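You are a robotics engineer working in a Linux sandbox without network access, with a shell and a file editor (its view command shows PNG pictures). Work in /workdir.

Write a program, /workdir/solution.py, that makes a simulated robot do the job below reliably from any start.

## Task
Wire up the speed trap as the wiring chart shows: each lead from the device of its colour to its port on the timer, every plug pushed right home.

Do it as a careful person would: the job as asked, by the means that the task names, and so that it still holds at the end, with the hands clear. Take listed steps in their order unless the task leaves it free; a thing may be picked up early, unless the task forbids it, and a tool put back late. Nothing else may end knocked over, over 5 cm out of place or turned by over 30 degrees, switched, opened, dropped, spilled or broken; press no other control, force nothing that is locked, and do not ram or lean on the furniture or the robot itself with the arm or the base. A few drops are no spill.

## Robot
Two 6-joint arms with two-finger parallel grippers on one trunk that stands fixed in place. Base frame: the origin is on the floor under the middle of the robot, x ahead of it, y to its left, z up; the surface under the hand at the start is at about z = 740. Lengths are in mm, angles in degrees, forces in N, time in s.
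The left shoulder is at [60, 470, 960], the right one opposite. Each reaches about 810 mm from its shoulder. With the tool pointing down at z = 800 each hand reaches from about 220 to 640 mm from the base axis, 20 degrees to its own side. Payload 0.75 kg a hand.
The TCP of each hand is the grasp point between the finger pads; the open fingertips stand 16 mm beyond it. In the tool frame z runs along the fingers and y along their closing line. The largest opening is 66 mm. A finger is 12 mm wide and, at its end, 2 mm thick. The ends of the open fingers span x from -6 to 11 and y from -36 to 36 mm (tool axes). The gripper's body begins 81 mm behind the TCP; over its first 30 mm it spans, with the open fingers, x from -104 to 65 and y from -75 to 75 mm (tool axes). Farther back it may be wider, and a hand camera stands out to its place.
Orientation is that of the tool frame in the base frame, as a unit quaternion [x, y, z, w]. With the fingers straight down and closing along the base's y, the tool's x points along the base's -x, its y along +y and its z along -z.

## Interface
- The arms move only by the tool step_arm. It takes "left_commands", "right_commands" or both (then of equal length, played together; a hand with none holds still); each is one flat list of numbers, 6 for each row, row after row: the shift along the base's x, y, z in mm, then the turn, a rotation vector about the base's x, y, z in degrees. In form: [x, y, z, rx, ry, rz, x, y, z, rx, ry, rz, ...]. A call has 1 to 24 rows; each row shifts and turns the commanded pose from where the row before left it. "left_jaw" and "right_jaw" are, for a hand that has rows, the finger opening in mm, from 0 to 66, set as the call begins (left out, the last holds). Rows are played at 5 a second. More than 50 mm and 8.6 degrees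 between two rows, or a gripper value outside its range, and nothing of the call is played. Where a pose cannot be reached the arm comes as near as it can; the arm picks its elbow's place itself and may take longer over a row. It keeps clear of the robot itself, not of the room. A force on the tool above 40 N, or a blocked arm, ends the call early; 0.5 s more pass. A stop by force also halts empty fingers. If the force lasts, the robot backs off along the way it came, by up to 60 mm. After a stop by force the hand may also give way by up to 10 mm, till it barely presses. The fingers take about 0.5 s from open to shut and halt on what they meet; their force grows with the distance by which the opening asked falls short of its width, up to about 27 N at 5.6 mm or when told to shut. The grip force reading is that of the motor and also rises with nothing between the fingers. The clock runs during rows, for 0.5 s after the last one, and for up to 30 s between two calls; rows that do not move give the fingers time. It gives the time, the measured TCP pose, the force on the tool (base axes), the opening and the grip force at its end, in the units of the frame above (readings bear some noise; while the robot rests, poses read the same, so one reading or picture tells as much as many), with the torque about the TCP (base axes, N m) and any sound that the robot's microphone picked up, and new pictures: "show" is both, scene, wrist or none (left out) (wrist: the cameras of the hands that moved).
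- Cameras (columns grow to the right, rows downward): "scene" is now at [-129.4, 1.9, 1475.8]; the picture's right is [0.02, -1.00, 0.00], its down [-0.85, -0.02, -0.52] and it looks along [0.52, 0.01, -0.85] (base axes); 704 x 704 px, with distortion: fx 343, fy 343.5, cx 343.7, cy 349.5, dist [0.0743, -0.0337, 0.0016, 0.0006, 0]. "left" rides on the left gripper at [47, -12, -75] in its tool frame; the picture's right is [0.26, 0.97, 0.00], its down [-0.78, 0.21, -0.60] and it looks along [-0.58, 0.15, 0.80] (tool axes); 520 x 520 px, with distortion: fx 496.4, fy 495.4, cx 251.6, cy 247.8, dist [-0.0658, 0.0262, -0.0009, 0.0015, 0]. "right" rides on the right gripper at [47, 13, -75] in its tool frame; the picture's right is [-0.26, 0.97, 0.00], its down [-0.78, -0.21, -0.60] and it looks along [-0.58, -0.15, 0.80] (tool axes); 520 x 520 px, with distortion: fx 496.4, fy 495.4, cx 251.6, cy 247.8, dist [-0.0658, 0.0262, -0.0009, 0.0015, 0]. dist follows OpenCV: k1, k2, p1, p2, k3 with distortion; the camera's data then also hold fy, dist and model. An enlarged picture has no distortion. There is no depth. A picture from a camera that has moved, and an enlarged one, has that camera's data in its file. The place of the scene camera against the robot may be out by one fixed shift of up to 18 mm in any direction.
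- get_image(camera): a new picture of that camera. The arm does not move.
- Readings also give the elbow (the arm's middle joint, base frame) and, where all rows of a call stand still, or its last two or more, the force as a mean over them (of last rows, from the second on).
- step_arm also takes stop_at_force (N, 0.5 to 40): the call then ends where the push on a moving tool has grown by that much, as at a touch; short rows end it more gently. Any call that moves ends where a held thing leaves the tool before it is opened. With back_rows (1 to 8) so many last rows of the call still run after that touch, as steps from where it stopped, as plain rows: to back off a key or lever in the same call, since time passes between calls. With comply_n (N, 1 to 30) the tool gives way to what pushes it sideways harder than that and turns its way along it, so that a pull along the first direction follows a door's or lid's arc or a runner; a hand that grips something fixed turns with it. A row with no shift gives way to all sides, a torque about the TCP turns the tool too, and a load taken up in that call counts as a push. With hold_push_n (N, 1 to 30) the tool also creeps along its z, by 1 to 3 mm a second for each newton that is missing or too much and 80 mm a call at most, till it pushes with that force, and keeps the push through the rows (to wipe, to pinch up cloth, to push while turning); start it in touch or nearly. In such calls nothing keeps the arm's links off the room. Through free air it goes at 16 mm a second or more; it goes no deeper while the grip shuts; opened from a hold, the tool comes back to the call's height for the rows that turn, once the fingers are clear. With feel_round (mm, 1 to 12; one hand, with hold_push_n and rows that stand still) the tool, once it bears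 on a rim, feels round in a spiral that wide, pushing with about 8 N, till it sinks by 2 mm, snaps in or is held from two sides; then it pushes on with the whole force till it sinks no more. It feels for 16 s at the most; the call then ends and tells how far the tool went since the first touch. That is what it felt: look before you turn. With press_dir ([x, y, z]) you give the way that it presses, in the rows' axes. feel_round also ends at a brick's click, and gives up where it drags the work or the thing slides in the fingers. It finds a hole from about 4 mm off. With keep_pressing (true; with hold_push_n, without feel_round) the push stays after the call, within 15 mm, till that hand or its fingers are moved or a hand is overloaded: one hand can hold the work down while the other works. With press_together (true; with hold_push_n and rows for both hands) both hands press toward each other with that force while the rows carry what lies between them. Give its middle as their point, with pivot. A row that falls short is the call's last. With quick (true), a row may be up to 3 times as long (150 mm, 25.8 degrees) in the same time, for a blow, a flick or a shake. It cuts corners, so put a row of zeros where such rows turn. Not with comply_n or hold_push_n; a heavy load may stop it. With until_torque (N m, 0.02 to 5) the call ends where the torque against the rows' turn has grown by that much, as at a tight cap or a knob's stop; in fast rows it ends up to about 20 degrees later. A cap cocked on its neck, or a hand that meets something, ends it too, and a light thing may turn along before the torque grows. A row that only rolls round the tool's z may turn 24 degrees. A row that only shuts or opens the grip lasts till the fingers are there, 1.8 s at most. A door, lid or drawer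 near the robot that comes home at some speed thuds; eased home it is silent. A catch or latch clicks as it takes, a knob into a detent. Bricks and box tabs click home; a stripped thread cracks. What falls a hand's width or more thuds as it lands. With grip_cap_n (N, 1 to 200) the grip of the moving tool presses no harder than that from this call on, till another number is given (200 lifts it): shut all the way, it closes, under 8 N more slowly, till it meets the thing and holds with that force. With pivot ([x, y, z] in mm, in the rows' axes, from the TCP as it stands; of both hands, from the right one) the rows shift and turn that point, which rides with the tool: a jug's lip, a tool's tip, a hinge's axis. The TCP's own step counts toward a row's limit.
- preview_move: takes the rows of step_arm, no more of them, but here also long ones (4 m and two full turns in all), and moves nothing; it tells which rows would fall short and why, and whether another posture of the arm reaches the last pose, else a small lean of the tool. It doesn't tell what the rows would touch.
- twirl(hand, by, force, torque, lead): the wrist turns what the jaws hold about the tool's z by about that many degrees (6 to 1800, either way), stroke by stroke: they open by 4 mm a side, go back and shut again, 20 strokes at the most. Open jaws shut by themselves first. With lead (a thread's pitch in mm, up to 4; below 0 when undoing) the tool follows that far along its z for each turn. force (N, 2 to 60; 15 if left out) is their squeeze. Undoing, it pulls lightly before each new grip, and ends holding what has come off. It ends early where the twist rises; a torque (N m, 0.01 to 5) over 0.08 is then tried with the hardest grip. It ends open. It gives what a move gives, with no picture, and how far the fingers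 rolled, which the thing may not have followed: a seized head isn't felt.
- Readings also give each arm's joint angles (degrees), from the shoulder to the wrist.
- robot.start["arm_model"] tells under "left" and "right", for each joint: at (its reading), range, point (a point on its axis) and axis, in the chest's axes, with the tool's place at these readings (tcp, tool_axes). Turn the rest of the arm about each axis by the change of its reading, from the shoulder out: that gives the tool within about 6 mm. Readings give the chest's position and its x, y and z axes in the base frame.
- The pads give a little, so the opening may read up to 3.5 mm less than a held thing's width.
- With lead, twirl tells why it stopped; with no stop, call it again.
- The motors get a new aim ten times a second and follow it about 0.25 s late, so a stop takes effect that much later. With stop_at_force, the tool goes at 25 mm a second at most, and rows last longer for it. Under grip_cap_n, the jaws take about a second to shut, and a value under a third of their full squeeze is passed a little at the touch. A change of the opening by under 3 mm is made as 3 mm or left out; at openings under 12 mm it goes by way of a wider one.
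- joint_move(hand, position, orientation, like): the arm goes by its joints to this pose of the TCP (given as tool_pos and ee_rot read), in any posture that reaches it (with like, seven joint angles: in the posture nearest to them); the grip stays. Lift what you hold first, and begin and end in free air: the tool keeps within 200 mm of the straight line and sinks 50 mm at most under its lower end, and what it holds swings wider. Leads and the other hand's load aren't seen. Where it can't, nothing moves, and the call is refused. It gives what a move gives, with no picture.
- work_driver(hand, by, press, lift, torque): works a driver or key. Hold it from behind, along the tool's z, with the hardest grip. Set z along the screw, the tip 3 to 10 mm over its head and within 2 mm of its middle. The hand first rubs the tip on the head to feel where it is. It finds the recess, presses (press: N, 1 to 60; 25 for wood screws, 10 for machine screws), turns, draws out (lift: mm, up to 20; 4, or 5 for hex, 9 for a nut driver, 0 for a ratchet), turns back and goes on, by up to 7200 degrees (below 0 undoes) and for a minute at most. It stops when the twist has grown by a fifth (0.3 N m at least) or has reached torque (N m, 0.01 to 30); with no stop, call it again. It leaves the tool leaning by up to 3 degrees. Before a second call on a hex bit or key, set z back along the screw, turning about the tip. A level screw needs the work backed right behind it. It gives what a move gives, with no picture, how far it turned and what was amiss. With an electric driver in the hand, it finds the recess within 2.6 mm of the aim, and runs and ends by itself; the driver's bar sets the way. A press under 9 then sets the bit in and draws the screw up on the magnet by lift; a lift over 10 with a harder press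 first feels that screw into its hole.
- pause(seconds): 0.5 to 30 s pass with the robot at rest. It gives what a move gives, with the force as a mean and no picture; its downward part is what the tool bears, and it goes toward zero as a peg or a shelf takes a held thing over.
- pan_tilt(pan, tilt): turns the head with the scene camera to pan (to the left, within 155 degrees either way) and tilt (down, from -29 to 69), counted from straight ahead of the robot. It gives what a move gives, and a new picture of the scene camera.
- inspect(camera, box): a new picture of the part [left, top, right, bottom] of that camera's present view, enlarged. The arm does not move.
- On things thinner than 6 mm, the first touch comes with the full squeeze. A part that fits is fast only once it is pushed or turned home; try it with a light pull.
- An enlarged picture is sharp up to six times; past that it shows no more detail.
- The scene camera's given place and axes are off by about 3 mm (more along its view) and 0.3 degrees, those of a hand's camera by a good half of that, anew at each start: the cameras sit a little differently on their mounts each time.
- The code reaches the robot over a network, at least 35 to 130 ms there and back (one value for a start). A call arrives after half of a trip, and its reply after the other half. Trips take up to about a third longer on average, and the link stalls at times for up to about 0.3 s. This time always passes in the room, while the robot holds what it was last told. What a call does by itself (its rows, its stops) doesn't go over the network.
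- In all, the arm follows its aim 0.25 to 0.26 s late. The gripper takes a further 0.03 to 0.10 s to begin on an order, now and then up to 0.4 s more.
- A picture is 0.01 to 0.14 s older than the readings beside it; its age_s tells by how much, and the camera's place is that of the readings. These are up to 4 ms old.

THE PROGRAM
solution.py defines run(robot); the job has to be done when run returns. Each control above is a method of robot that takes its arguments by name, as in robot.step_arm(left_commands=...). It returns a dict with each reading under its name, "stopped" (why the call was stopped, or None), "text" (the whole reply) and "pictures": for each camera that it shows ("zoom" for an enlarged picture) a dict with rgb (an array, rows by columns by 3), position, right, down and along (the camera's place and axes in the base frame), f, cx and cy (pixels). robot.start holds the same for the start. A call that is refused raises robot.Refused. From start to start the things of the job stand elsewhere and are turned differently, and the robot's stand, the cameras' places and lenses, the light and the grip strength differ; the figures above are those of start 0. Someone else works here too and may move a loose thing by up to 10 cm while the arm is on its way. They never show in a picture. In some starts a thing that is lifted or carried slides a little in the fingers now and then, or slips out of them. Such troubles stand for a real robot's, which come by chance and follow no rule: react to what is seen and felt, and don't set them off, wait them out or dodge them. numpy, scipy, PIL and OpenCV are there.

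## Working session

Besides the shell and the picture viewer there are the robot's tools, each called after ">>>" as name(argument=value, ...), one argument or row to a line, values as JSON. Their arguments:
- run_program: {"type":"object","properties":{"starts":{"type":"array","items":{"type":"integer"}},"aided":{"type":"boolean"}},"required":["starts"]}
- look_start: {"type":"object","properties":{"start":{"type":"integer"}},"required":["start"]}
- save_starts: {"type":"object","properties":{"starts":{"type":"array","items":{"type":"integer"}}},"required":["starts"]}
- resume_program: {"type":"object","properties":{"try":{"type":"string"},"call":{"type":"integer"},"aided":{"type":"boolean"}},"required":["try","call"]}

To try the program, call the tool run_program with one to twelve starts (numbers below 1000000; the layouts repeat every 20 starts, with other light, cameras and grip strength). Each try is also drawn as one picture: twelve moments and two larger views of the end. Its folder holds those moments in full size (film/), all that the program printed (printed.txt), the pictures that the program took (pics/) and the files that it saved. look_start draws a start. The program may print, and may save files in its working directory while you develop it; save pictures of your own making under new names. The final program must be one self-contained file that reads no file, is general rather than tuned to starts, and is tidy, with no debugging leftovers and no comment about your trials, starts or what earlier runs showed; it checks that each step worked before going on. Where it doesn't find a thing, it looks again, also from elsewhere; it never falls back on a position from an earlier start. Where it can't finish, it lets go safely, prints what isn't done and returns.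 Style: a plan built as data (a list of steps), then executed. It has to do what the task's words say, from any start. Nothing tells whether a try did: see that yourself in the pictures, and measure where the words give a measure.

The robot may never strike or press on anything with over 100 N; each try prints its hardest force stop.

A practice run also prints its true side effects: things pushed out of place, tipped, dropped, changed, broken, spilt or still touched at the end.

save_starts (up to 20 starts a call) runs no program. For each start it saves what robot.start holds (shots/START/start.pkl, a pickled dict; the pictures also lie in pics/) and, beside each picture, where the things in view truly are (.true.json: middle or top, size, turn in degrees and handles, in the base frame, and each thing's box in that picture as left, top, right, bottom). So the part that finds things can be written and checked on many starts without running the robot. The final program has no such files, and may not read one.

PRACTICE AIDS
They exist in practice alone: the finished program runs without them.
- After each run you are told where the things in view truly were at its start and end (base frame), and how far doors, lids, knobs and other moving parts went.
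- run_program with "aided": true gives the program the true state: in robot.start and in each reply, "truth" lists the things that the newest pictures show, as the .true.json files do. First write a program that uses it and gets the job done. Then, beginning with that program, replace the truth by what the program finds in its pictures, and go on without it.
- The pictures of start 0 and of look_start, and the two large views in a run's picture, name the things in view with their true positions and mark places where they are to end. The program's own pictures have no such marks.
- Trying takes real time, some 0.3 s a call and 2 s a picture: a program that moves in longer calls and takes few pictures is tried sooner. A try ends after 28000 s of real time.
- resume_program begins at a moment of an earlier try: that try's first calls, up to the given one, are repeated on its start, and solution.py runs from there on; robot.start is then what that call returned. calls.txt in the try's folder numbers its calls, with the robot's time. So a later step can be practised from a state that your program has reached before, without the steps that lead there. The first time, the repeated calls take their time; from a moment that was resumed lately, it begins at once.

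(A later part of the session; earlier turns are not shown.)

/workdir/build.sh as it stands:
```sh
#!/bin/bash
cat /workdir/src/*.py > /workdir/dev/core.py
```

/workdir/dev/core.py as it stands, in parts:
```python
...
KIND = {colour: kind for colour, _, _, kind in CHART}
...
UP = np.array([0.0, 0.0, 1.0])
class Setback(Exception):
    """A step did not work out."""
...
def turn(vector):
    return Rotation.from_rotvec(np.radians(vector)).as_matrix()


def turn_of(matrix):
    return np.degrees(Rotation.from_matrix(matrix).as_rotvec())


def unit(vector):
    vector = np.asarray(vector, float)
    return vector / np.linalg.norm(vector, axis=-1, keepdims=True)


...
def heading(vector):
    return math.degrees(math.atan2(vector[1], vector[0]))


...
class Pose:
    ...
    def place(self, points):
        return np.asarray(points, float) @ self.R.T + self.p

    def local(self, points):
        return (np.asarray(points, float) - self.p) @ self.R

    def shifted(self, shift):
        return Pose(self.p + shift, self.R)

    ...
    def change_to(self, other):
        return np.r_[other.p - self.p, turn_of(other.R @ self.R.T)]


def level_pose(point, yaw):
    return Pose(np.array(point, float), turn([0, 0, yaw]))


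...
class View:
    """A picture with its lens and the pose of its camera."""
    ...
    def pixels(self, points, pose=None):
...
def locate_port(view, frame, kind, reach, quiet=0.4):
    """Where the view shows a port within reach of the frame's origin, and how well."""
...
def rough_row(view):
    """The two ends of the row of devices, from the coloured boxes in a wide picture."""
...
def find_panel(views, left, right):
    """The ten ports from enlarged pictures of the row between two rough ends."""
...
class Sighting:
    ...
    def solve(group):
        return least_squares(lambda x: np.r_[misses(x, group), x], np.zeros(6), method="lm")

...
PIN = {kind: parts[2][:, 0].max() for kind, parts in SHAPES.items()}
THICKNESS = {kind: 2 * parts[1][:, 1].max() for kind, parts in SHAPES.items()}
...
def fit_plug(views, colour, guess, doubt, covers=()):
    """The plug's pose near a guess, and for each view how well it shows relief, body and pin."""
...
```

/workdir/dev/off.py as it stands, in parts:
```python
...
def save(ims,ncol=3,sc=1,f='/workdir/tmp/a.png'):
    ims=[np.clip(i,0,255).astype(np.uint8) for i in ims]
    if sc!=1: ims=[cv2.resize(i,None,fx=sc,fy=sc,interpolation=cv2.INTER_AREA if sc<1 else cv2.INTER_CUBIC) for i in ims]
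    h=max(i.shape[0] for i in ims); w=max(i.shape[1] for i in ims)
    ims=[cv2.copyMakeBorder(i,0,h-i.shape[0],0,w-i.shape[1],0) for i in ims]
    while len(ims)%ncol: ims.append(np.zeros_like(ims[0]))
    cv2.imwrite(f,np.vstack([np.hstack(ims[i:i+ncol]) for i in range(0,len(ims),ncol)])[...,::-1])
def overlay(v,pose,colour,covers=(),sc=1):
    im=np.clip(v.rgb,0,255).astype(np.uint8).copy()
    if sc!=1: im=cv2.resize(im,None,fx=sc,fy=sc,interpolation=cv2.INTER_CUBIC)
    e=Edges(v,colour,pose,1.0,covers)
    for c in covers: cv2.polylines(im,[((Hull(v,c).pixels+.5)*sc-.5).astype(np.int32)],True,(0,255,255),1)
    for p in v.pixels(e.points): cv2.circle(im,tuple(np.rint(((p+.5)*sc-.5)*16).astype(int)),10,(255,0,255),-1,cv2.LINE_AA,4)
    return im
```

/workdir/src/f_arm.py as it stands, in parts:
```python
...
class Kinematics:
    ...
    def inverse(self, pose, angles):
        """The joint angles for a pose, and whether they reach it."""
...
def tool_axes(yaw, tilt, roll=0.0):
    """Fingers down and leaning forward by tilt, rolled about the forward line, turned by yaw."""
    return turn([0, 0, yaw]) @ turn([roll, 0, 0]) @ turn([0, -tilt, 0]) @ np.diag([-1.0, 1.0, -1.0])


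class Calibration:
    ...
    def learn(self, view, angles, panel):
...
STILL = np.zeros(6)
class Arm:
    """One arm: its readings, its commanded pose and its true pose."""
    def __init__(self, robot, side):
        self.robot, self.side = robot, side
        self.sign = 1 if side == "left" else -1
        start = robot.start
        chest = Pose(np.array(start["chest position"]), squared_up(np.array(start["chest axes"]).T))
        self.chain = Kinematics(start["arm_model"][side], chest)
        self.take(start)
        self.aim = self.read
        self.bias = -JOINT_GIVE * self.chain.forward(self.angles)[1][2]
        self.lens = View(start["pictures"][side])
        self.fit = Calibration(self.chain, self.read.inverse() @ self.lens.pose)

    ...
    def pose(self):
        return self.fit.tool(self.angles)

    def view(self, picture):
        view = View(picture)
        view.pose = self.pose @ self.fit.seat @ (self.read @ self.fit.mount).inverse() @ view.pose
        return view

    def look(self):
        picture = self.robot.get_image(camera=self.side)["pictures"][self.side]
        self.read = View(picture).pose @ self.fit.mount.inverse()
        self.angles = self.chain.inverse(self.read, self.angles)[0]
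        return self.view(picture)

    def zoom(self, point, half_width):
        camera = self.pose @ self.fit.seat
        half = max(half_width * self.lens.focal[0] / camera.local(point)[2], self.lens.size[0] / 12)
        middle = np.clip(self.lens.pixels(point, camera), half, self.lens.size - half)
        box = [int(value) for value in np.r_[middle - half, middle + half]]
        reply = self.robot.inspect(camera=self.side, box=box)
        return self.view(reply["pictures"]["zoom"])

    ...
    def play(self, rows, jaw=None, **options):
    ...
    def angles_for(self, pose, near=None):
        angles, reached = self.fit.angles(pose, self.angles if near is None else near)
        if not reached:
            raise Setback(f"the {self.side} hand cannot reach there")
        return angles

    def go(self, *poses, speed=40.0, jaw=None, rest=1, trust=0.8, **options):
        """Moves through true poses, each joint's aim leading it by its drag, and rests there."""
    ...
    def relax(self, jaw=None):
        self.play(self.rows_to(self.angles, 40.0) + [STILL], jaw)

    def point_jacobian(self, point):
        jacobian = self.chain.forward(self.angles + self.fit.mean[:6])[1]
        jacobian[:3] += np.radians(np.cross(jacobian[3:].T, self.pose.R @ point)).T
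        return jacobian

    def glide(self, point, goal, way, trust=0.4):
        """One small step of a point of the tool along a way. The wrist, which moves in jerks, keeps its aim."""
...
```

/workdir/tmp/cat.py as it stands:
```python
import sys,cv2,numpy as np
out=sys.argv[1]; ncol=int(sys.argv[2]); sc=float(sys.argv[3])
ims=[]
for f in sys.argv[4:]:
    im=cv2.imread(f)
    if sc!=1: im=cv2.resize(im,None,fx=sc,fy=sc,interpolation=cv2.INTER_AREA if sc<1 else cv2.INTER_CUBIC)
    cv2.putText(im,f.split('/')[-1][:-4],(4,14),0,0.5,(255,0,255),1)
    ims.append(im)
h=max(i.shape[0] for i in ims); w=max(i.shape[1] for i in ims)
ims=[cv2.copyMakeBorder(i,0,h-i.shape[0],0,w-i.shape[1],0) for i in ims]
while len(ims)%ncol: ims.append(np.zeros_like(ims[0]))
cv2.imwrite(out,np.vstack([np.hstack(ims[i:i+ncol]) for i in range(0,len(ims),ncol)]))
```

View /workdir/tmp/a.png

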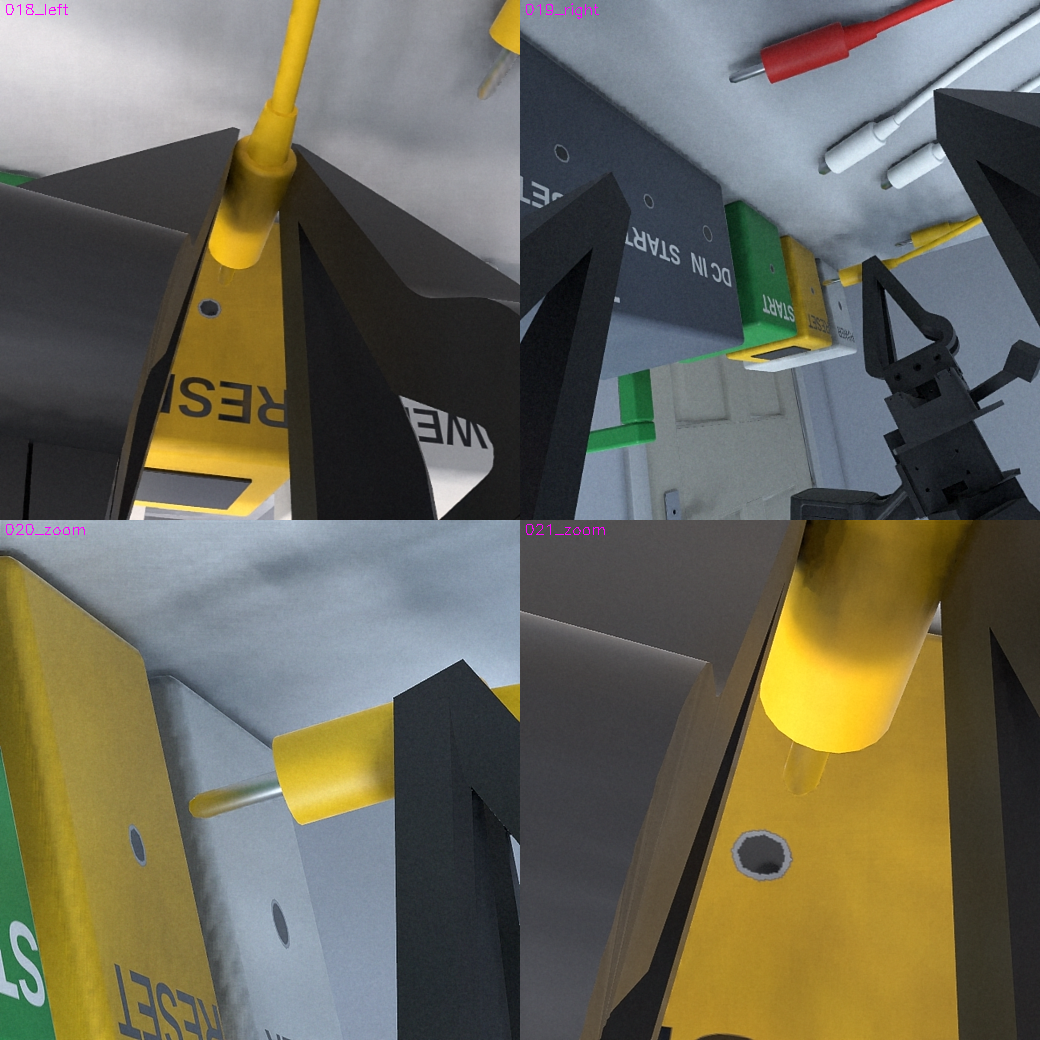

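```bash
cd /workdir && python3 - <<'E'
s=open('src/f_arm.py').read()
a=s.index('    def view(self, picture):'); b=s.index('    def zoom(')
s=s[:a]+'''    def view(self, picture):
        view = View(picture)
        self.angles = self.chain.inverse(view.pose @ self.fit.mount.inverse(), self.angles)[0]
        view.pose = self.pose @ self.fit.seat
        return view

    def look(self):
        return self.view(self.robot.get_image(camera=self.side)["pictures"][self.side])

'''+s[b:]
open('src/f_arm.py','w').write(s)
E
cat > src/h_hand.py <<'E'
# ---------------------------------------------------------------- one plug into one port

GRIP_BACK, GRIP_DEPTH = 17.0, 11.3
WIDE = 66.0
STANDOFF = 13.0


def finger_hulls(tool, width):
    """The corners of the two wedge-shaped fingers."""
    sections = ((16.3, (-6.5, 6.5), (0, 2.5)), (-55, (-27, 32), (0, 34)))
    return [tool.place([(x, side * (width / 2 + y), z) for z, xs, ys in sections for x in xs for y in ys])
            for side in (-1, 1)]


def usual_hold(tilt):
    """Where a plug sits in the tool's frame when it was taken with the fingers leaning by tilt."""
    axes = tool_axes(0, tilt)
    return Pose(np.array([-GRIP_BACK, 0, 0]) - GRIP_DEPTH * axes[:, 2], axes).inverse()


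class Insertion:
    """Guides a held plug into a port, by the holding hand's camera and by that of the watching hand."""

    def __init__(self, arm, watcher, port, hold, roll):
        self.arm, self.watcher, self.port, self.hold, self.roll = arm, watcher, port, hold, roll
        self.pin = PIN[port.kind]
        self.anchors = {arm: np.zeros(3), watcher: np.zeros(3)}

    @property
    def plug(self):
        return self.arm.pose @ self.hold

    @property
    def tip(self):
        """The pin's tip in the port's frame."""
        return self.port.frame.local(self.plug.place([self.pin, 0, 0]))

    def tool_at(self, depth):
        """The tool's pose with the plug in line and its tip so deep in the port."""
        plug = self.port.frame @ Pose(np.array([depth - self.pin, 0, 0]), turn([self.roll, 0, 0]))
        return plug @ self.hold.inverse()

    def anchored(self, arm, view, reach):
        """Shifts the view so that it shows the port's hole exactly where that is taken to be."""
        view.pose = view.pose.shifted(self.anchors[arm])
        quality = 0.0
        if reach:
            spot, quality = locate_port(view, self.port.frame, self.port.kind, reach)
            if quality > 0.25:
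                sight = unit(spot - view.pose.p)
                shift = self.port.frame.p - spot
                shift -= sight * (shift @ sight)
                self.anchors[arm] += shift
                view.pose = view.pose.shifted(shift)
        return quality

    def measure(self, reach, doubt):
        focus = self.plug.place([-4, 0, 0])
        own, side = self.arm.look(), self.watcher.zoom(focus, 42)
        qualities = [self.anchored(arm, view, reach) for arm, view in ((self.arm, own), (self.watcher, side))]
        covers = finger_hulls(self.arm.pose.shifted(self.anchors[self.arm]), THICKNESS[self.port.kind])
        plug, support = fit_plug([own, side], self.port.colour, self.plug, doubt, covers)
        self.debug(own, side, plug, covers, qualities, support)
        self.hold = self.arm.pose.inverse() @ plug
        return qualities, support

    def line_up(self):
        entry = self.arm.angles_for(self.tool_at(0))
        jacobian = self.arm.point_jacobian(self.hold.place([self.pin, 0, 0]))[:3, :3]
        for back in (STANDOFF + 5, STANDOFF):
            step = np.r_[np.linalg.solve(jacobian, -back * self.port.frame.R[:, 0]), np.zeros(3)]
            self.arm.go(self.arm.fit.tool(entry + step), speed=10)

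    def approach(self, depth, stride=1.2):
        point, frame = self.hold.place([self.pin, 0, 0]), self.port.frame
        for along in np.arange(self.tip[0] + stride, depth + stride / 2, stride):
            self.arm.glide(point, frame.place([along, 0, 0]), frame.R[:, 0], 0.4 if along < 0 else 0.0)
            print("   glide %.1f" % along, self.tip, self.arm.force)


E
cat > src/i_job.py <<'E'
# ---------------------------------------------------------------- the job

class Job:
    def __init__(self, robot):
        self.robot = robot
        self.arms = [Arm(robot, "left"), Arm(robot, "right")]
        self.panel = None

    def other(self, arm):
        return self.arms[arm is self.arms[0]]

    def park(self, arm):
        arm.go(Pose(np.array([300, arm.sign * 470, 930.0]), tool_axes(0, 15)), jaw=WIDE, rest=0, trust=0.0)

    def scene_zoom(self, wide, point, half):
        middle = np.clip(wide.pixels(point), half, wide.size - half)
        box = [int(value) for value in np.r_[middle - half, middle + half]]
        return View(self.robot.inspect(camera="scene", box=box)["pictures"]["zoom"])

    def find_ports(self):
        self.wide = View(self.robot.get_image(camera="scene")["pictures"]["scene"])
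        left, right = rough_row(self.wide)
        views = [self.scene_zoom(self.wide, left + share * (right - left), 62) for share in (0.17, 0.5, 0.83)]
        self.panel = find_panel(views, left, right)

    def calibrate(self, arm):
        panel = self.panel
        end = panel.span[arm.sign > 0] - arm.sign * 60
        for back, height, yaw in ((190, 130, 0), (150, 100, 20), (220, 160, -15)):
            arm.go(Pose(panel.frame.place([-back, end, height]), tool_axes(panel.yaw - arm.sign * yaw, 22)), jaw=WIDE, rest=2)
            count = arm.fit.learn(arm.look(), arm.angles, panel)
            print("calibrate", arm.side, count, arm.fit.mean)
            if count >= 4:
                return
        raise Setback(f"the {arm.side} hand's camera does not find the devices")

    def pick(self, arm, colour, plug, tilt):
        panel, kind = self.panel, KIND[colour]
        hold = usual_hold(tilt)
        for doubt in ((3, 3, 1, 1, 1, 5), (1.5, 1.5, 1, 1, 1, 2)):
            grasp = plug @ hold.inverse()
            arm.go(grasp @ Pose(np.array([12.0, 0, -55]), np.eye(3)), jaw=WIDE, rest=2)
            view = arm.look()
            count = arm.fit.learn(view, arm.angles, panel)
            seen, support = fit_plug([view], colour, plug, doubt, finger_hulls(arm.pose, WIDE))
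            print("hover", count, plug.change_to(seen), support)
            self.note("hover", view, seen, colour, finger_hulls(arm.pose, WIDE))
            plug = level_pose(seen.p, heading(seen.R[:, 0]))
            break
        grasp = plug @ hold.inverse()
        arm.go(grasp.shifted(30 * UP), grasp.shifted(20 * UP), speed=15, jaw=THICKNESS[kind] + 14)
        print("above", grasp.shifted(20 * UP).change_to(arm.pose))
        arm.go(grasp.shifted(-1.0 * UP), speed=5, trust=0.0)
        print("down", grasp.change_to(arm.pose), arm.force)
        arm.play([STILL] * 4, jaw=0)
        print("grip", grasp.change_to(arm.pose), arm.force, arm.width)
        hold = arm.pose.inverse() @ plug
        arm.go(grasp.shifted(60 * UP), speed=15, trust=0.0)
        print("lifted", arm.width)
        return hold

    def watch_pose(self, watcher, port):
        mount = watcher.fit.mount
        sight = unit([0, 0, 22] - mount.p)
        for yaw, tilt in ((68, 37), (60, 35), (76, 37), (52, 32)):
            axes = tool_axes(self.panel.yaw - watcher.sign * yaw, tilt)
            for distance in range(310, 520, 30):
                tool = Pose(port.frame.p - axes @ (mount.p + distance * sight), axes)
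                angles, reached = watcher.fit.angles(tool, watcher.angles)
                if reached and angles[2] > 40 and abs(angles[4]) > 15:
                    return tool
        raise Setback(f"the {watcher.side} hand finds no place from which to watch {port.name}")


E
./build.sh
cat > dev/dbg.py <<'E'
from off import *
N=[0]
def keep(tag,ims,ncol=2):
    N[0]+=1; save(ims,ncol,1,f'd{N[0]:03d}_{tag}.jpg')
def _debug(self,own,side,plug,covers,q,support):
    print('  measure q',np.array(q),'support',support.ravel(),'moved',self.plug.change_to(plug),'anchors',*self.anchors.values())
    ims=[]
    for v in (own,side):
        im=overlay(v,plug,self.port.colour,covers)
        cv2.circle(im,tuple(np.rint(v.pixels(self.port.frame.p)).astype(int)),2,(0,255,0),-1); ims.append(im)
    keep('m',ims)
Insertion.debug=_debug
Job.note=lambda self,tag,v,plug,colour,covers: keep(tag,[overlay(v,plug,colour,covers)],1)
E
cat > solution.py <<'E'
import sys; sys.path.insert(0,'/workdir/dev')
from dbg import *
def run(robot):
    job=Job(robot); L,R=job.arms
    for a in job.arms: job.park(a)
    job.find_ports(); pn=job.panel
    truth=robot.get_image(camera='scene')['truth']
    for a in job.arms: job.calibrate(a); job.park(a)
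    for arm,colour,name,pickfn in ((L,'yellow','RESET',max),(R,'blue','DISPLAY',min)):
        t=pickfn([t for t in truth if t['name']==colour+' plug'],key=lambda t:t['centre'][1])
        yaw=t['yaw']+90; kind=KIND[colour]
        plug=level_pose(t['centre'],yaw)@Pose(np.array([19-PIN[kind]/2,0,0]),np.eye(3))
        eye=job.wide.pose.p; plug.p[2]=pn.table+6
        # truth -> panel frame by the scene picture
        z=job.scene_zoom(job.wide,plug.p,60); plug,sup=fit_plug([z],colour,plug,(4,4,.1,.1,.1,2)); print('scene',sup)
        hold=job.pick(arm,colour,plug,18)
        port=pn.ports[name]; w=job.other(arm); ins=Insertion(arm,w,port,hold,0)
        arm.go(ins.tool_at(-40).shifted(35*UP),ins.tool_at(-STANDOFF-5),speed=20)
        w.go(job.watch_pose(w,port),rest=3); print('watch',w.fit.learn(w.look(),w.angles,pn))
        ins.measure(7,(3,1.5,2,2,4,3)); ins.line_up()
        print('lined',ins.tip,turn_of(ins.plug.R))
        ins.measure(3,(1,1,1,1,2,1.5)); print('lined',ins.tip,turn_of(ins.plug.R))
        ins.approach(4)
        ins.measure(0,(1.5,1,1,1,2,1.5)); print('in',ins.tip,turn_of(ins.plug.R))
        for d in np.arange(6,ins.pin+13,2):
            arm.go(ins.tool_at(d),speed=5,trust=0); print('push',d,ins.tip,turn_of(ins.plug.R),arm.force)
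            if d%6==0: ins.measure(0,(1.5,1,1,1,2,1.5)); print('   seen',ins.tip,turn_of(ins.plug.R))
        arm.relax(); arm.relax(jaw=30); w.zoom(port.frame.p,40)
        arm.go(arm.pose.shifted(50*UP-15*pn.inward),speed=15); w.zoom(port.frame.p,40)
        for a in (w,arm): job.park(a)
    robot.get_image(camera='scene')
E
python3 -c "
import sys; sys.path.insert(0,'dev'); import dbg"
```

```text
(no output)
```

>>> run_program(
  starts=[0,1],
  aided=true,
)

```text
start 0: the program ran to its end; ended at 124 s after 126 calls; force stops 0; side effects: none; picture: runs/018_start0/film.png
truly, at the start (base frame, mm): white lead middle [321.0, 124.0, 745.0]; white plug middle [414.0, 198.0, 746.0], turned -61.0 degrees; white plug middle [436.0, 158.0, 746.0], turned -65.0 degrees; green lead middle [317.0, -17.0, 742.0]; green plug middle [439.0, -21.0, 746.0], turned -103.0 degrees; green plug middle [428.0, -66.0, 746.0], turned -103.0 degrees; yellow lead middle [302.0, 276.0, 742.0]; yellow plug middle [417.0, 313.0, 746.0], turned -83.0 degrees; yellow plug middle [423.0, 268.0, 746.0], turned -83.0 degrees; blue lead middle [301.0, -201.0, 742.0]; blue plug middle [400.0, -135.0, 746.0], turned -68.0 degrees; blue plug middle [418.0, -178.0, 746.0], turned -68.0 degrees; red lead middle [314.0, 78.0, 742.0]; red plug middle [436.0, 86.0, 746.0], turned -97.0 degrees; red plug middle [430.0, 40.0, 746.0], turned -98.0 degrees
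truly, at the end (base frame, mm): white lead middle [321.0, 124.0, 745.0]; white plug middle [414.0, 198.0, 746.0], turned -61.0 degrees; white plug middle [436.0, 158.0, 746.0], turned -65.0 degrees; green lead middle [317.0, -17.0, 742.0]; green plug middle [439.0, -21.0, 746.0], turned -103.0 degrees; green plug middle [428.0, -66.0, 746.0], turned -103.0 degrees; yellow lead middle [356.0, 263.0, 750.0]; yellow plug middle [487.0, 269.0, 775.0], turned -91.0 degrees; yellow plug middle [451.0, 263.0, 746.0], turned -64.0 degrees; blue lead middle [338.0, -222.0, 742.0]; blue plug middle [401.0, -135.0, 746.0], turned -69.0 degrees; blue plug middle [472.0, -197.0, 746.0], turned -74.0 degrees; red lead middle [314.0, 78.0, 742.0]; red plug middle [436.0, 86.0, 746.0], turned -97.0 degrees; red plug middle [430.0, 40.0, 746.0], turned -98.0 degrees; red t-shirt middle [683.0, -399.0, 772.0], its own corners (two of the hem, then the upper outer ends) [[604.0, -404.0, 741.0], [676.0, -394.0, 741.0], [732.0, -497.0, 741.0], [628.0, -322.0, 741.0]], the middle of its top edge [766.0, -421.0, 745.0], 20% lying open
 0.   0.76 0.57 0.9 ] moved [ 2.4   3.61  1.07  0.88 -1.73 -1.5 ] anchors [ 0.01 -0.53  0.15] [-0.43 -0.11 -0.23]
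lined [-12.97   0.08   0.83] [-0.76  0.86  1.05]
  measure q [0.7  0.61] support [0.69 0.65 0.   0.76 0.63 0.9 ] moved [-0.3   0.18 -0.26  0.18 -0.14  0.25] anchors [-0.21 -0.5  -0.18] [-0.41 -0.06 -0.28]
lined [-13.11   0.75   0.75] [-0.55  0.68  1.31]
   glide -11.9 [-12.29   1.08  -0.43] [-3.6 -2.6  1.1]
   glide -10.7 [-10.49   0.1   -0.03] [-0.7 -0.3  1.3]
   glide -9.5 [-10.27   0.32  -0.18] [-2.8 -2.   1.7]
   glide -8.3 [-9.37  0.27 -0.8 ] [-2.9 -2.8  0.6]
   glide -7.1 [-6.54 -0.09 -0.1 ] [-2.1 -2.1  0.5]
   glide -5.9 [-6.01 -0.12  0.16] [-2.7 -3.   1. ]
   glide -4.7 [-4.61  1.07  0.63] [-3.4 -2.1  1.1]
   glide -3.5 [-3.87  1.25  0.3 ] [-3.2 -2.5  0. ]
   glide -2.3 [-2.54  1.21 -0.27] [-2.9 -2.2  0.8]
   glide -1.1 [-0.94  0.29  0.08] [-3.7 -2.7  0.8]
   glide 0.1 [ 0.27  0.2  -0.23] [-3.5 -3.   0.5]
   glide 1.3 [ 0.36  0.27 -0.26] [-3.2 -1.8  1.2]
   glide 2.5 [ 0.55  0.28 -0.27] [-4.5 -2.1  1.9]
   glide 3.7 [ 1.25  0.45 -0.26] [-5.9 -2.8  2.7]
  measure q [0. 0.] support [0.7  0.61 0.   0.75 0.37 0.72] moved [-0.26  0.23  0.49 -0.08 -0.06  0.33] anchors [-0.21 -0.5  -0.18] [-0.41 -0.06 -0.28]
in [0.95 1.22 0.14] [0.13 0.03 0.53]
push 6.0 [1.14 0.7  0.09] [-0.12  0.38  0.23] [-11.   -5.1   5.5]
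  measure q [0. 0.] support [0.73 0.63 0.   0.72 0.37 0.74] moved [ 0.23  0.05 -0.19 -0.05 -0.26  0.21] anchors [-0.21 -0.5  -0.18] [-0.41 -0.06 -0.28]
   seen [1.09 1.01 0.04] [-0.14  0.06  0.5 ]
push 8.0 [ 1.6   0.54 -0.91] [-0.07  0.72 -0.34] [-14.1  -6.9   7.2]
push 10.0 [ 1.81  0.79 -2.71] [-0.32  1.09 -0.46] [-15.4  -6.8   7.9]
push 12.0 [ 1.92  0.63 -3.32] [-0.39  1.11 -0.54] [-16.6  -8.2   7.3]
  measure q [0. 0.] support [0.78 0.44 0.   0.81 0.35 0.74] moved [-0.29 -0.39  1.86 -0.36 -4.52 -0.43] anchors [-0.21 -0.5  -0.18] [-0.41 -0.06 -0.28]
   seen [ 1.7   0.2  -0.86] [-0.71 -3.52 -0.97]
push 14.0 [ 2.05  0.25 -3.8 ] [-0.83  1.52 -0.55] [-17.   -8.1   6.6]
push 16.0 [ 4.08 -0.31 -4.8 ] [-0.7   1.69 -0.46] [-18.5  -9.4   5.9]
push 18.0 [ 4.61 -0.36 -6.48] [-0.83  2.02 -0.49] [-19.  -10.2   5.7]
  measure q [0. 0.] support [0.64 0.53 0.   0.52 0.12 0.17] moved [-0.15 -0.24  0.19 -0.12 -2.02 -0.49] anchors [-0.21 -0.5  -0.18] [-0.41 -0.06 -0.28]
   seen [ 4.49 -0.3  -6.14] [-0.94 -0.1  -0.91]
push 20.0 [ 4.53 -0.75 -6.58] [-0.73  2.24 -0.84] [-20.2 -10.7   6.8]
push 22.0 [ 5.09 -0.47 -8.51] [-0.88  2.49 -0.79] [-21.4 -11.    6.5]

start 1: the program ran to its end; ended at 118 s after 127 calls; force stops 0; side effects: none; picture: runs/018_start1/film.png
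truly, at the start (base frame, mm): white lead middle [344.0, 193.0, 742.0]; white plug middle [460.0, 217.0, 746.0], turned -90.0 degrees; white plug middle [461.0, 171.0, 746.0], turned -90.0 degrees; green lead middle [318.0, -48.0, 743.0]; green plug middle [431.0, 4.0, 746.0], turned -73.0 degrees; green plug middle [432.0, -36.0, 746.0], turned -73.0 degrees; yellow lead middle [354.0, 260.0, 742.0]; yellow plug middle [466.0, 308.0, 746.0], turned -78.0 degrees; yellow plug middle [475.0, 263.0, 746.0], turned -78.0 degrees; blue lead middle [377.0, -97.0, 744.0]; blue plug middle [494.0, -87.0, 746.0], turned -94.0 degrees; blue plug middle [492.0, -132.0, 746.0], turned -98.0 degrees; red lead middle [361.0, 82.0, 742.0]; red plug middle [483.0, 89.0, 746.0], turned -98.0 degrees; red plug middle [476.0, 43.0, 746.0], turned -98.0 degrees
truly, at the end (base frame, mm): white lead middle [344.0, 193.0, 742.0]; white plug middle [460.0, 217.0, 746.0], turned -90.0 degrees; white plug middle [461.0, 171.0, 746.0], turned -90.0 degrees; green lead middle [322.0, -58.0, 743.0]; green plug middle [431.0, 5.0, 746.0], turned -74.0 degrees; green plug middle [433.0, -40.0, 747.0], turned -58.0 degrees; yellow lead middle [399.0, 313.0, 749.0]; yellow plug middle [537.0, 319.0, 775.0], turned -90.0 degrees; yellow plug middle [485.0, 256.0, 746.0], turned -90.0 degrees; blue lead middle [394.0, -111.0, 743.0]; blue plug middle [497.0, -86.0, 746.0], turned -99.0 degrees; blue plug middle [522.0, -140.0, 746.0], turned -93.0 degrees; red lead middle [361.0, 82.0, 742.0]; red plug middle [483.0, 89.0, 746.0], turned -98.0 degrees; red plug middle [476.0, 43.0, 746.0], turned -98.0 degrees
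 -1.08] anchors [-0.21 -0.51 -0.24] [ 0.08  0.06 -0.02]
lined [-13.56   0.06   0.21] [-0.82  1.06  0.95]
  measure q [0.69 0.62] support [0.73 0.73 0.69 0.79 0.75 0.84] moved [-0.2   0.08 -0.22  0.01  0.08 -0.05] anchors [-0.35 -0.42 -0.47] [ 0.09  0.08 -0.04]
lined [-13.9   -0.04   0.27] [-0.86  1.17  1.05]
   glide -12.7 [-11.95   0.62  -0.57] [-4.  -3.2  1. ]
   glide -11.5 [-10.87   0.75  -0.96] [-3.4 -3.9  0.3]
   glide -10.3 [-9.14  0.39 -0.35] [-2.  -2.   0.2]
   glide -9.1 [-8.31 -0.09 -0.05] [-4.4 -3.3  1.3]
   glide -7.9 [-6.89  0.84  0.65] [-4.  -3.5  1.3]
   glide -6.7 [-6.51  0.53  0.34] [-4.1 -3.2  1.6]
   glide -5.5 [-4.6   0.74 -0.59] [-4.7 -3.1  0.8]
   glide -4.3 [-2.62  2.08  0.19] [-0.2  0.2  1. ]
   glide -3.1 [-2.69  0.65 -1.23] [ 1.7  1.3 -0.3]
   glide -1.9 [-2.71 -0.36 -1.59] [-3.  -2.3 -1. ]
   glide -0.7 [-1.72  0.51  0.43] [-3.7 -3.7  0.9]
   glide 0.5 [-0.29  0.12  0.32] [-4.5 -3.6  0.5]
   glide 1.7 [ 0.59  1.22 -0.16] [-5.6 -3.8  0. ]
   glide 2.9 [ 0.99  1.58 -0.2 ] [-5.4 -4.5  1.9]
   glide 4.1 [ 1.1   1.58 -0.2 ] [-6.3 -4.9  2.1]
  measure q [0. 0.] support [0.7  0.71 0.81 0.81 0.56 0.73] moved [-0.34 -0.01 -0.14 -0.07  0.85 -0.04] anchors [-0.35 -0.42 -0.47] [ 0.09  0.08 -0.04]
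in [ 0.7   1.22 -0.2 ] [-0.21  1.15  0.01]
push 6.0 [ 1.24  1.4  -1.89] [-0.17  0.61  0.14] [-6.  -1.9  8. ]
  measure q [0. 0.] support [0.72 0.7  0.62 0.77 0.55 0.76] moved [ 0.17 -0.17  0.4  -0.05 -1.57 -0.18] anchors [-0.35 -0.42 -0.47] [ 0.09  0.08 -0.04]
   seen [ 1.02  0.85 -0.95] [-0.31 -0.94  0.04]
push 8.0 [ 1.22  1.14 -1.22] [-0.33  0.69  0.31] [-12.1  -7.4   4.7]
push 10.0 [ 1.3   1.25 -1.33] [-0.56  1.26 -0.13] [-17.6 -11.2   7.8]
push 12.0 [ 1.65  1.37 -1.94] [-0.66  1.45 -0.2 ] [-20.  -12.9   8.6]
  measure q [0. 0.] support [0.74 0.77 0.94 0.77 0.34 0.67] moved [ 0.15  0.08  0.73 -0.15 -2.19  0.24] anchors [-0.35 -0.42 -0.47] [ 0.09  0.08 -0.04]
   seen [ 1.43  1.28 -0.4 ] [-0.84 -0.7   0.14]
push 14.0 [ 1.94  1.54 -2.07] [-0.5   1.74 -0.09] [-20.6 -11.8   8.7]
push 16.0 [ 2.06  1.88 -3.78] [-0.65  1.96 -0.08] [-23.5 -12.7   9.5]
push 18.0 [ 2.73  1.89 -6.14] [-0.86  2.21 -0.2 ] [-23.5 -12.5   7.2]
  measure q [0. 0.] support [0.61 0.67 0.47 0.46 0.2  0.26] moved [-0.03 -0.19 -0.71  0.08 -0.31 -0.77] anchors [-0.35 -0.42 -0.47] [ 0.09  0.08 -0.04]
   seen [ 2.55  1.42 -6.34] [-0.82  1.94 -0.89]
push 20.0 [ 3.15  1.53 -8.25] [-0.96  2.41 -0.09] [-25.  -13.1   7.3]
push 22.0 [ 3.25  1.95 -9.46] [-1.16  2.79 -0.08] [-26.8 -15.    6.7]
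```

```bash
cd /workdir; cut -c1-220 runs/018_start0/printed.txt | head -75; ls runs/018_start0; python3 tmp/cat.py tmp/a.png 2 0.7 $(ls runs/018_start0/d*_m.jpg | head -8)
```

```text
calibrate left 5 [-0.32  0.36  0.02 -0.88  0.93 -1.05 16.36 -3.18 -4.32 -0.08  0.05  0.18  0.01  0.01  0.01]
calibrate right 4 [-0.49 -0.01 -0.14 -0.34 -0.57  0.25  9.09  0.55 -2.11  0.03  0.03  0.1   0.    0.    0.  ]
scene [[0.07 0.57 0.31]]
hover 3 [ 4.61  0.95 -0.76  0.    0.49  0.34] [[0.59 0.81 0.89]]
above [-3.45  3.29 -0.43  0.55  0.28  0.16]
down [ 1.72 -1.78  0.33 -0.14  0.05 -0.06] [-2.2  0.5  2.2]
grip [ 2.67 -1.76  0.55 -0.11 -0.16  0.04] [-1.2  0.9  1.1] 10.6
lifted 10.6
watch 5
  measure q [0.76 0.59] support [0.68 0.8  0.   0.82 0.81 0.77] moved [ 0.95 -0.52 -0.21  0.01 -0.06  0.46] anchors [0.09 0.02 0.14] [-0.2  -0.16 -0.45]
lined [-12.84   1.32   0.01] [ 0.75  0.56 -0.82]
  measure q [0.67 0.59] support [0.67 0.81 0.   0.8  0.84 0.76] moved [ 0.09 -0.33 -0.08 -0.   -0.03 -0.12] anchors [ 0.09 -0.26  0.1 ] [-0.18 -0.16 -0.43]
lined [-12.38   0.69   0.37] [ 0.79  0.51 -0.97]
   glide -11.2 [-11.54   0.66  -0.4 ] [-2.2  2.2  1.2]
   glide -10.0 [-10.1   -0.51   0.27] [-2.9  2.7  1.2]
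   glide -8.8 [-8.7  -1.29 -0.03] [-3.1  1.7  0.4]
   glide -7.6 [-7.88 -1.4   0.02] [-2.6  1.9  1.6]
   glide -6.4 [-7.27 -1.53 -0.39] [-3.5  2.   1.3]
   glide -5.2 [-5.05 -2.1  -0.04] [-3.7  1.8  0.4]
   glide -4.0 [-3.62 -0.2  -0.06] [-1.2  1.  -0.2]
   glide -2.8 [-3.13  0.37  0.12] [-3.1  1.1  2.3]
   glide -1.6 [-2.11 -0.16  0.67] [-4.3  1.9  0.7]
   glide -0.4 [0.17 0.34 0.17] [-2.8  1.4  0.8]
   glide 0.8 [ 1.17 -0.25  0.18] [-4.3  2.   1.1]
   glide 2.0 [ 2.24  0.14 -0.45] [-4.5  2.9  0. ]
   glide 3.2 [ 2.8   0.17 -0.37] [-4.3  1.2  0.2]
   glide 4.4 [ 2.92  0.18 -0.44] [-5.9  2.5  1.7]
  measure q [0. 0.] support [0.63 0.77 0.   0.81 0.61 0.61] moved [-0.11  0.01  0.3   0.01  0.15  0.17] anchors [ 0.09 -0.26  0.1 ] [-0.18 -0.16 -0.43]
in [ 2.95 -0.12  0.03] [ 0.38 -0.06  0.47]
push 6.0 [ 3.84 -0.3  -0.73] [-0.08  0.27  0.48] [-9.   4.5  4.1]
  measure q [0. 0.] support [0.64 0.78 0.   0.8  0.58 0.6 ] moved [-0.02  0.13 -0.    0.01 -0.43  0.25] anchors [ 0.09 -0.26  0.1 ] [-0.18 -0.16 -0.43]
   seen [ 4.22 -0.03 -0.3 ] [-0.02 -0.14  0.74]
push 8.0 [ 4.57  0.09 -1.13] [0.2  0.57 0.35] [-9.6  4.7  3.7]
push 10.0 [ 6.92  0.1  -1.02] [ 0.1   0.65 -0.04] [-5.4  2.2  2.1]
push 12.0 [ 8.38  0.11 -1.15] [-0.1   0.69  0.27] [-10.7   5.    5.1]
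  measure q [0. 0.] support [0.65 0.89 0.   0.76 0.56 0.35] moved [ 0.09  0.19 -0.02  0.02 -0.78  0.3 ] anchors [ 0.09 -0.26  0.1 ] [-0.18 -0.16 -0.43]
   seen [ 8.76  0.24 -0.33] [-0.08 -0.07  0.62]
push 14.0 [ 8.57  0.37 -1.11] [0.13 0.56 0.51] [-11.8   6.2   5. ]
push 16.0 [ 9.27  0.14 -2.82] [-0.01  1.1   0.57] [-15.1   7.    6.5]
push 18.0 [ 9.39  0.11 -3.18] [0.11 1.4  0.49] [-16.5   6.7   8. ]
  measure q [0. 0.] support [0.65 0.81 0.   0.76 0.34 0.29] moved [-0.09  0.32  0.58  0.05 -1.66  0.78] anchors [ 0.09 -0.26  0.1 ] [-0.18 -0.16 -0.43]
   seen [ 9.31  0.54 -1.65] [ 0.16 -0.29  1.29]
push 20.0 [ 9.67  0.51 -3.92] [0.05 1.81 0.66] [-17.2   7.5   7.9]
push 22.0 [ 9.74  0.51 -4.47] [0.09 1.9  0.65] [-21.2   8.9  10.8]
push 24.0 [10.4   0.65 -5.22] [0.25 2.05 0.63] [-24.   10.1  11.6]
  measure q [0. 0.] support [0.63 0.74 0.   0.53 0.18 0.24] moved [-0.03  0.18 -0.37  0.03 -0.5   0.44] anchors [ 0.09 -0.26  0.1 ] [-0.18 -0.16 -0.43]
   seen [10.42  0.55 -5.13] [0.26 1.58 1.1 ]
push 26.0 [10.61  0.53 -6.27] [0.52 2.16 0.78] [-26.   10.1   9.9]
scene [[0.19 0.28 0.55]]
hover 4 [ 6.7   2.45 -1.49 -0.46  0.39  2.28] [[0.5  0.58 0.9 ]]
above [-2.83 -2.83 -1.08 -0.06  0.12  0.01]
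down [-0.87 -0.74  1.5  -0.48  0.4   0.21] [-8.5 -7.9 11.9]
grip [-0.71  2.08  1.5  -0.23  0.16  0.48] [-5.8 -5.7  9.4] 17.2
lifted 17.1
watch 3
  measure q [0.69 0.61] support [0.72 0.62 0.   0.76 0.57 0.9 ] moved [ 2.4   3.61  1.07  0.88 -1.73 -1.5 ] anchors [ 0.01 -0.53  0.15] [-0.43 -0.11 -0.23]
lined [-12.97   0.08   0.83] [-0.76  0.86  1.05]
  measure q [0.7  0.61] support [0.69 0.65 0.   0.76 0.63 0.9 ] moved [-0.3   0.18 -0.26  0.18 -0.14  0.25] anchors [-0.21 -0.5  -0.18] [-0.41 -0.06 -0.28]
lined [-13.11   0.75   0.75] [-0.55  0.68  1.31]
   glide -11.9 [-12.29   1.08  -0.43] [-3.6 -2.6  1.1]
   glide -10.7 [-10.49   0.1   -0.03] [-0.7 -0.3  1.3]
   glide -9.5 [-10.27   0.32  -0.18] [-2.8 -2.   1.7]
   glide -8.3 [-9.37  0.27 -0.8 ] [-2.9 -2.8  0.6]
   glide -7.1 [-6.54 -0.09 -0.1 ] [-2.1 -2.1  0.5]
   glide -5.9 [-6.01 -0.12  0.16] [-2.7 -3.   1. ]
   glide -4.7 [-4.61  1.07  0.63] [-3.4 -2.1  1.1]
   glide -3.5 [-3.87  1.25  0.3 ] [-3.2 -2.5  0. ]
   glide -2.3 [-2.54  1.21 -0.27] [-2.9 -2.2  0.8]
   glide -1.1 [-0.94  0.29  0.08] [-3.7 -2.7  0.8]
   glide 0.1 [ 0.27  0.2  -0.23] [-3.5 -3.   0.5]
   glide 1.3 [ 0.36  0.27 -0.26] [-3.2 -1.8  1.2]
   glide 2.5 [ 0.55  0.28 -0.27] [-4.5 -2.1  1.9]
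   glide 3.7 [ 1.25  0.45 -0.26] [-5.9 -2.8  2.7]
  measure q [0. 0.] support [0.7  0.61 0.   0.75 0.37 0.72] moved [-0.26  0.23  0.49 -0.08 -0.06  0.33] anchors [-0.21 -0.5  -0.18] [-0.41 -0.06 -0.28]
in [0.95 1.22 0.14] [0.13 0.03 0.53]
calls.txt
d001_hover.jpg
d002_m.jpg
d003_m.jpg
d004_m.jpg
d005_m.jpg
d006_m.jpg
d007_m.jpg
d008_m.jpg
d009_hover.jpg
d010_m.jpg
d011_m.jpg
d012_m.jpg
d013_m.jpg
d014_m.jpg
d015_m.jpg
film
film.png
pics
printed.txt
solution.py
```

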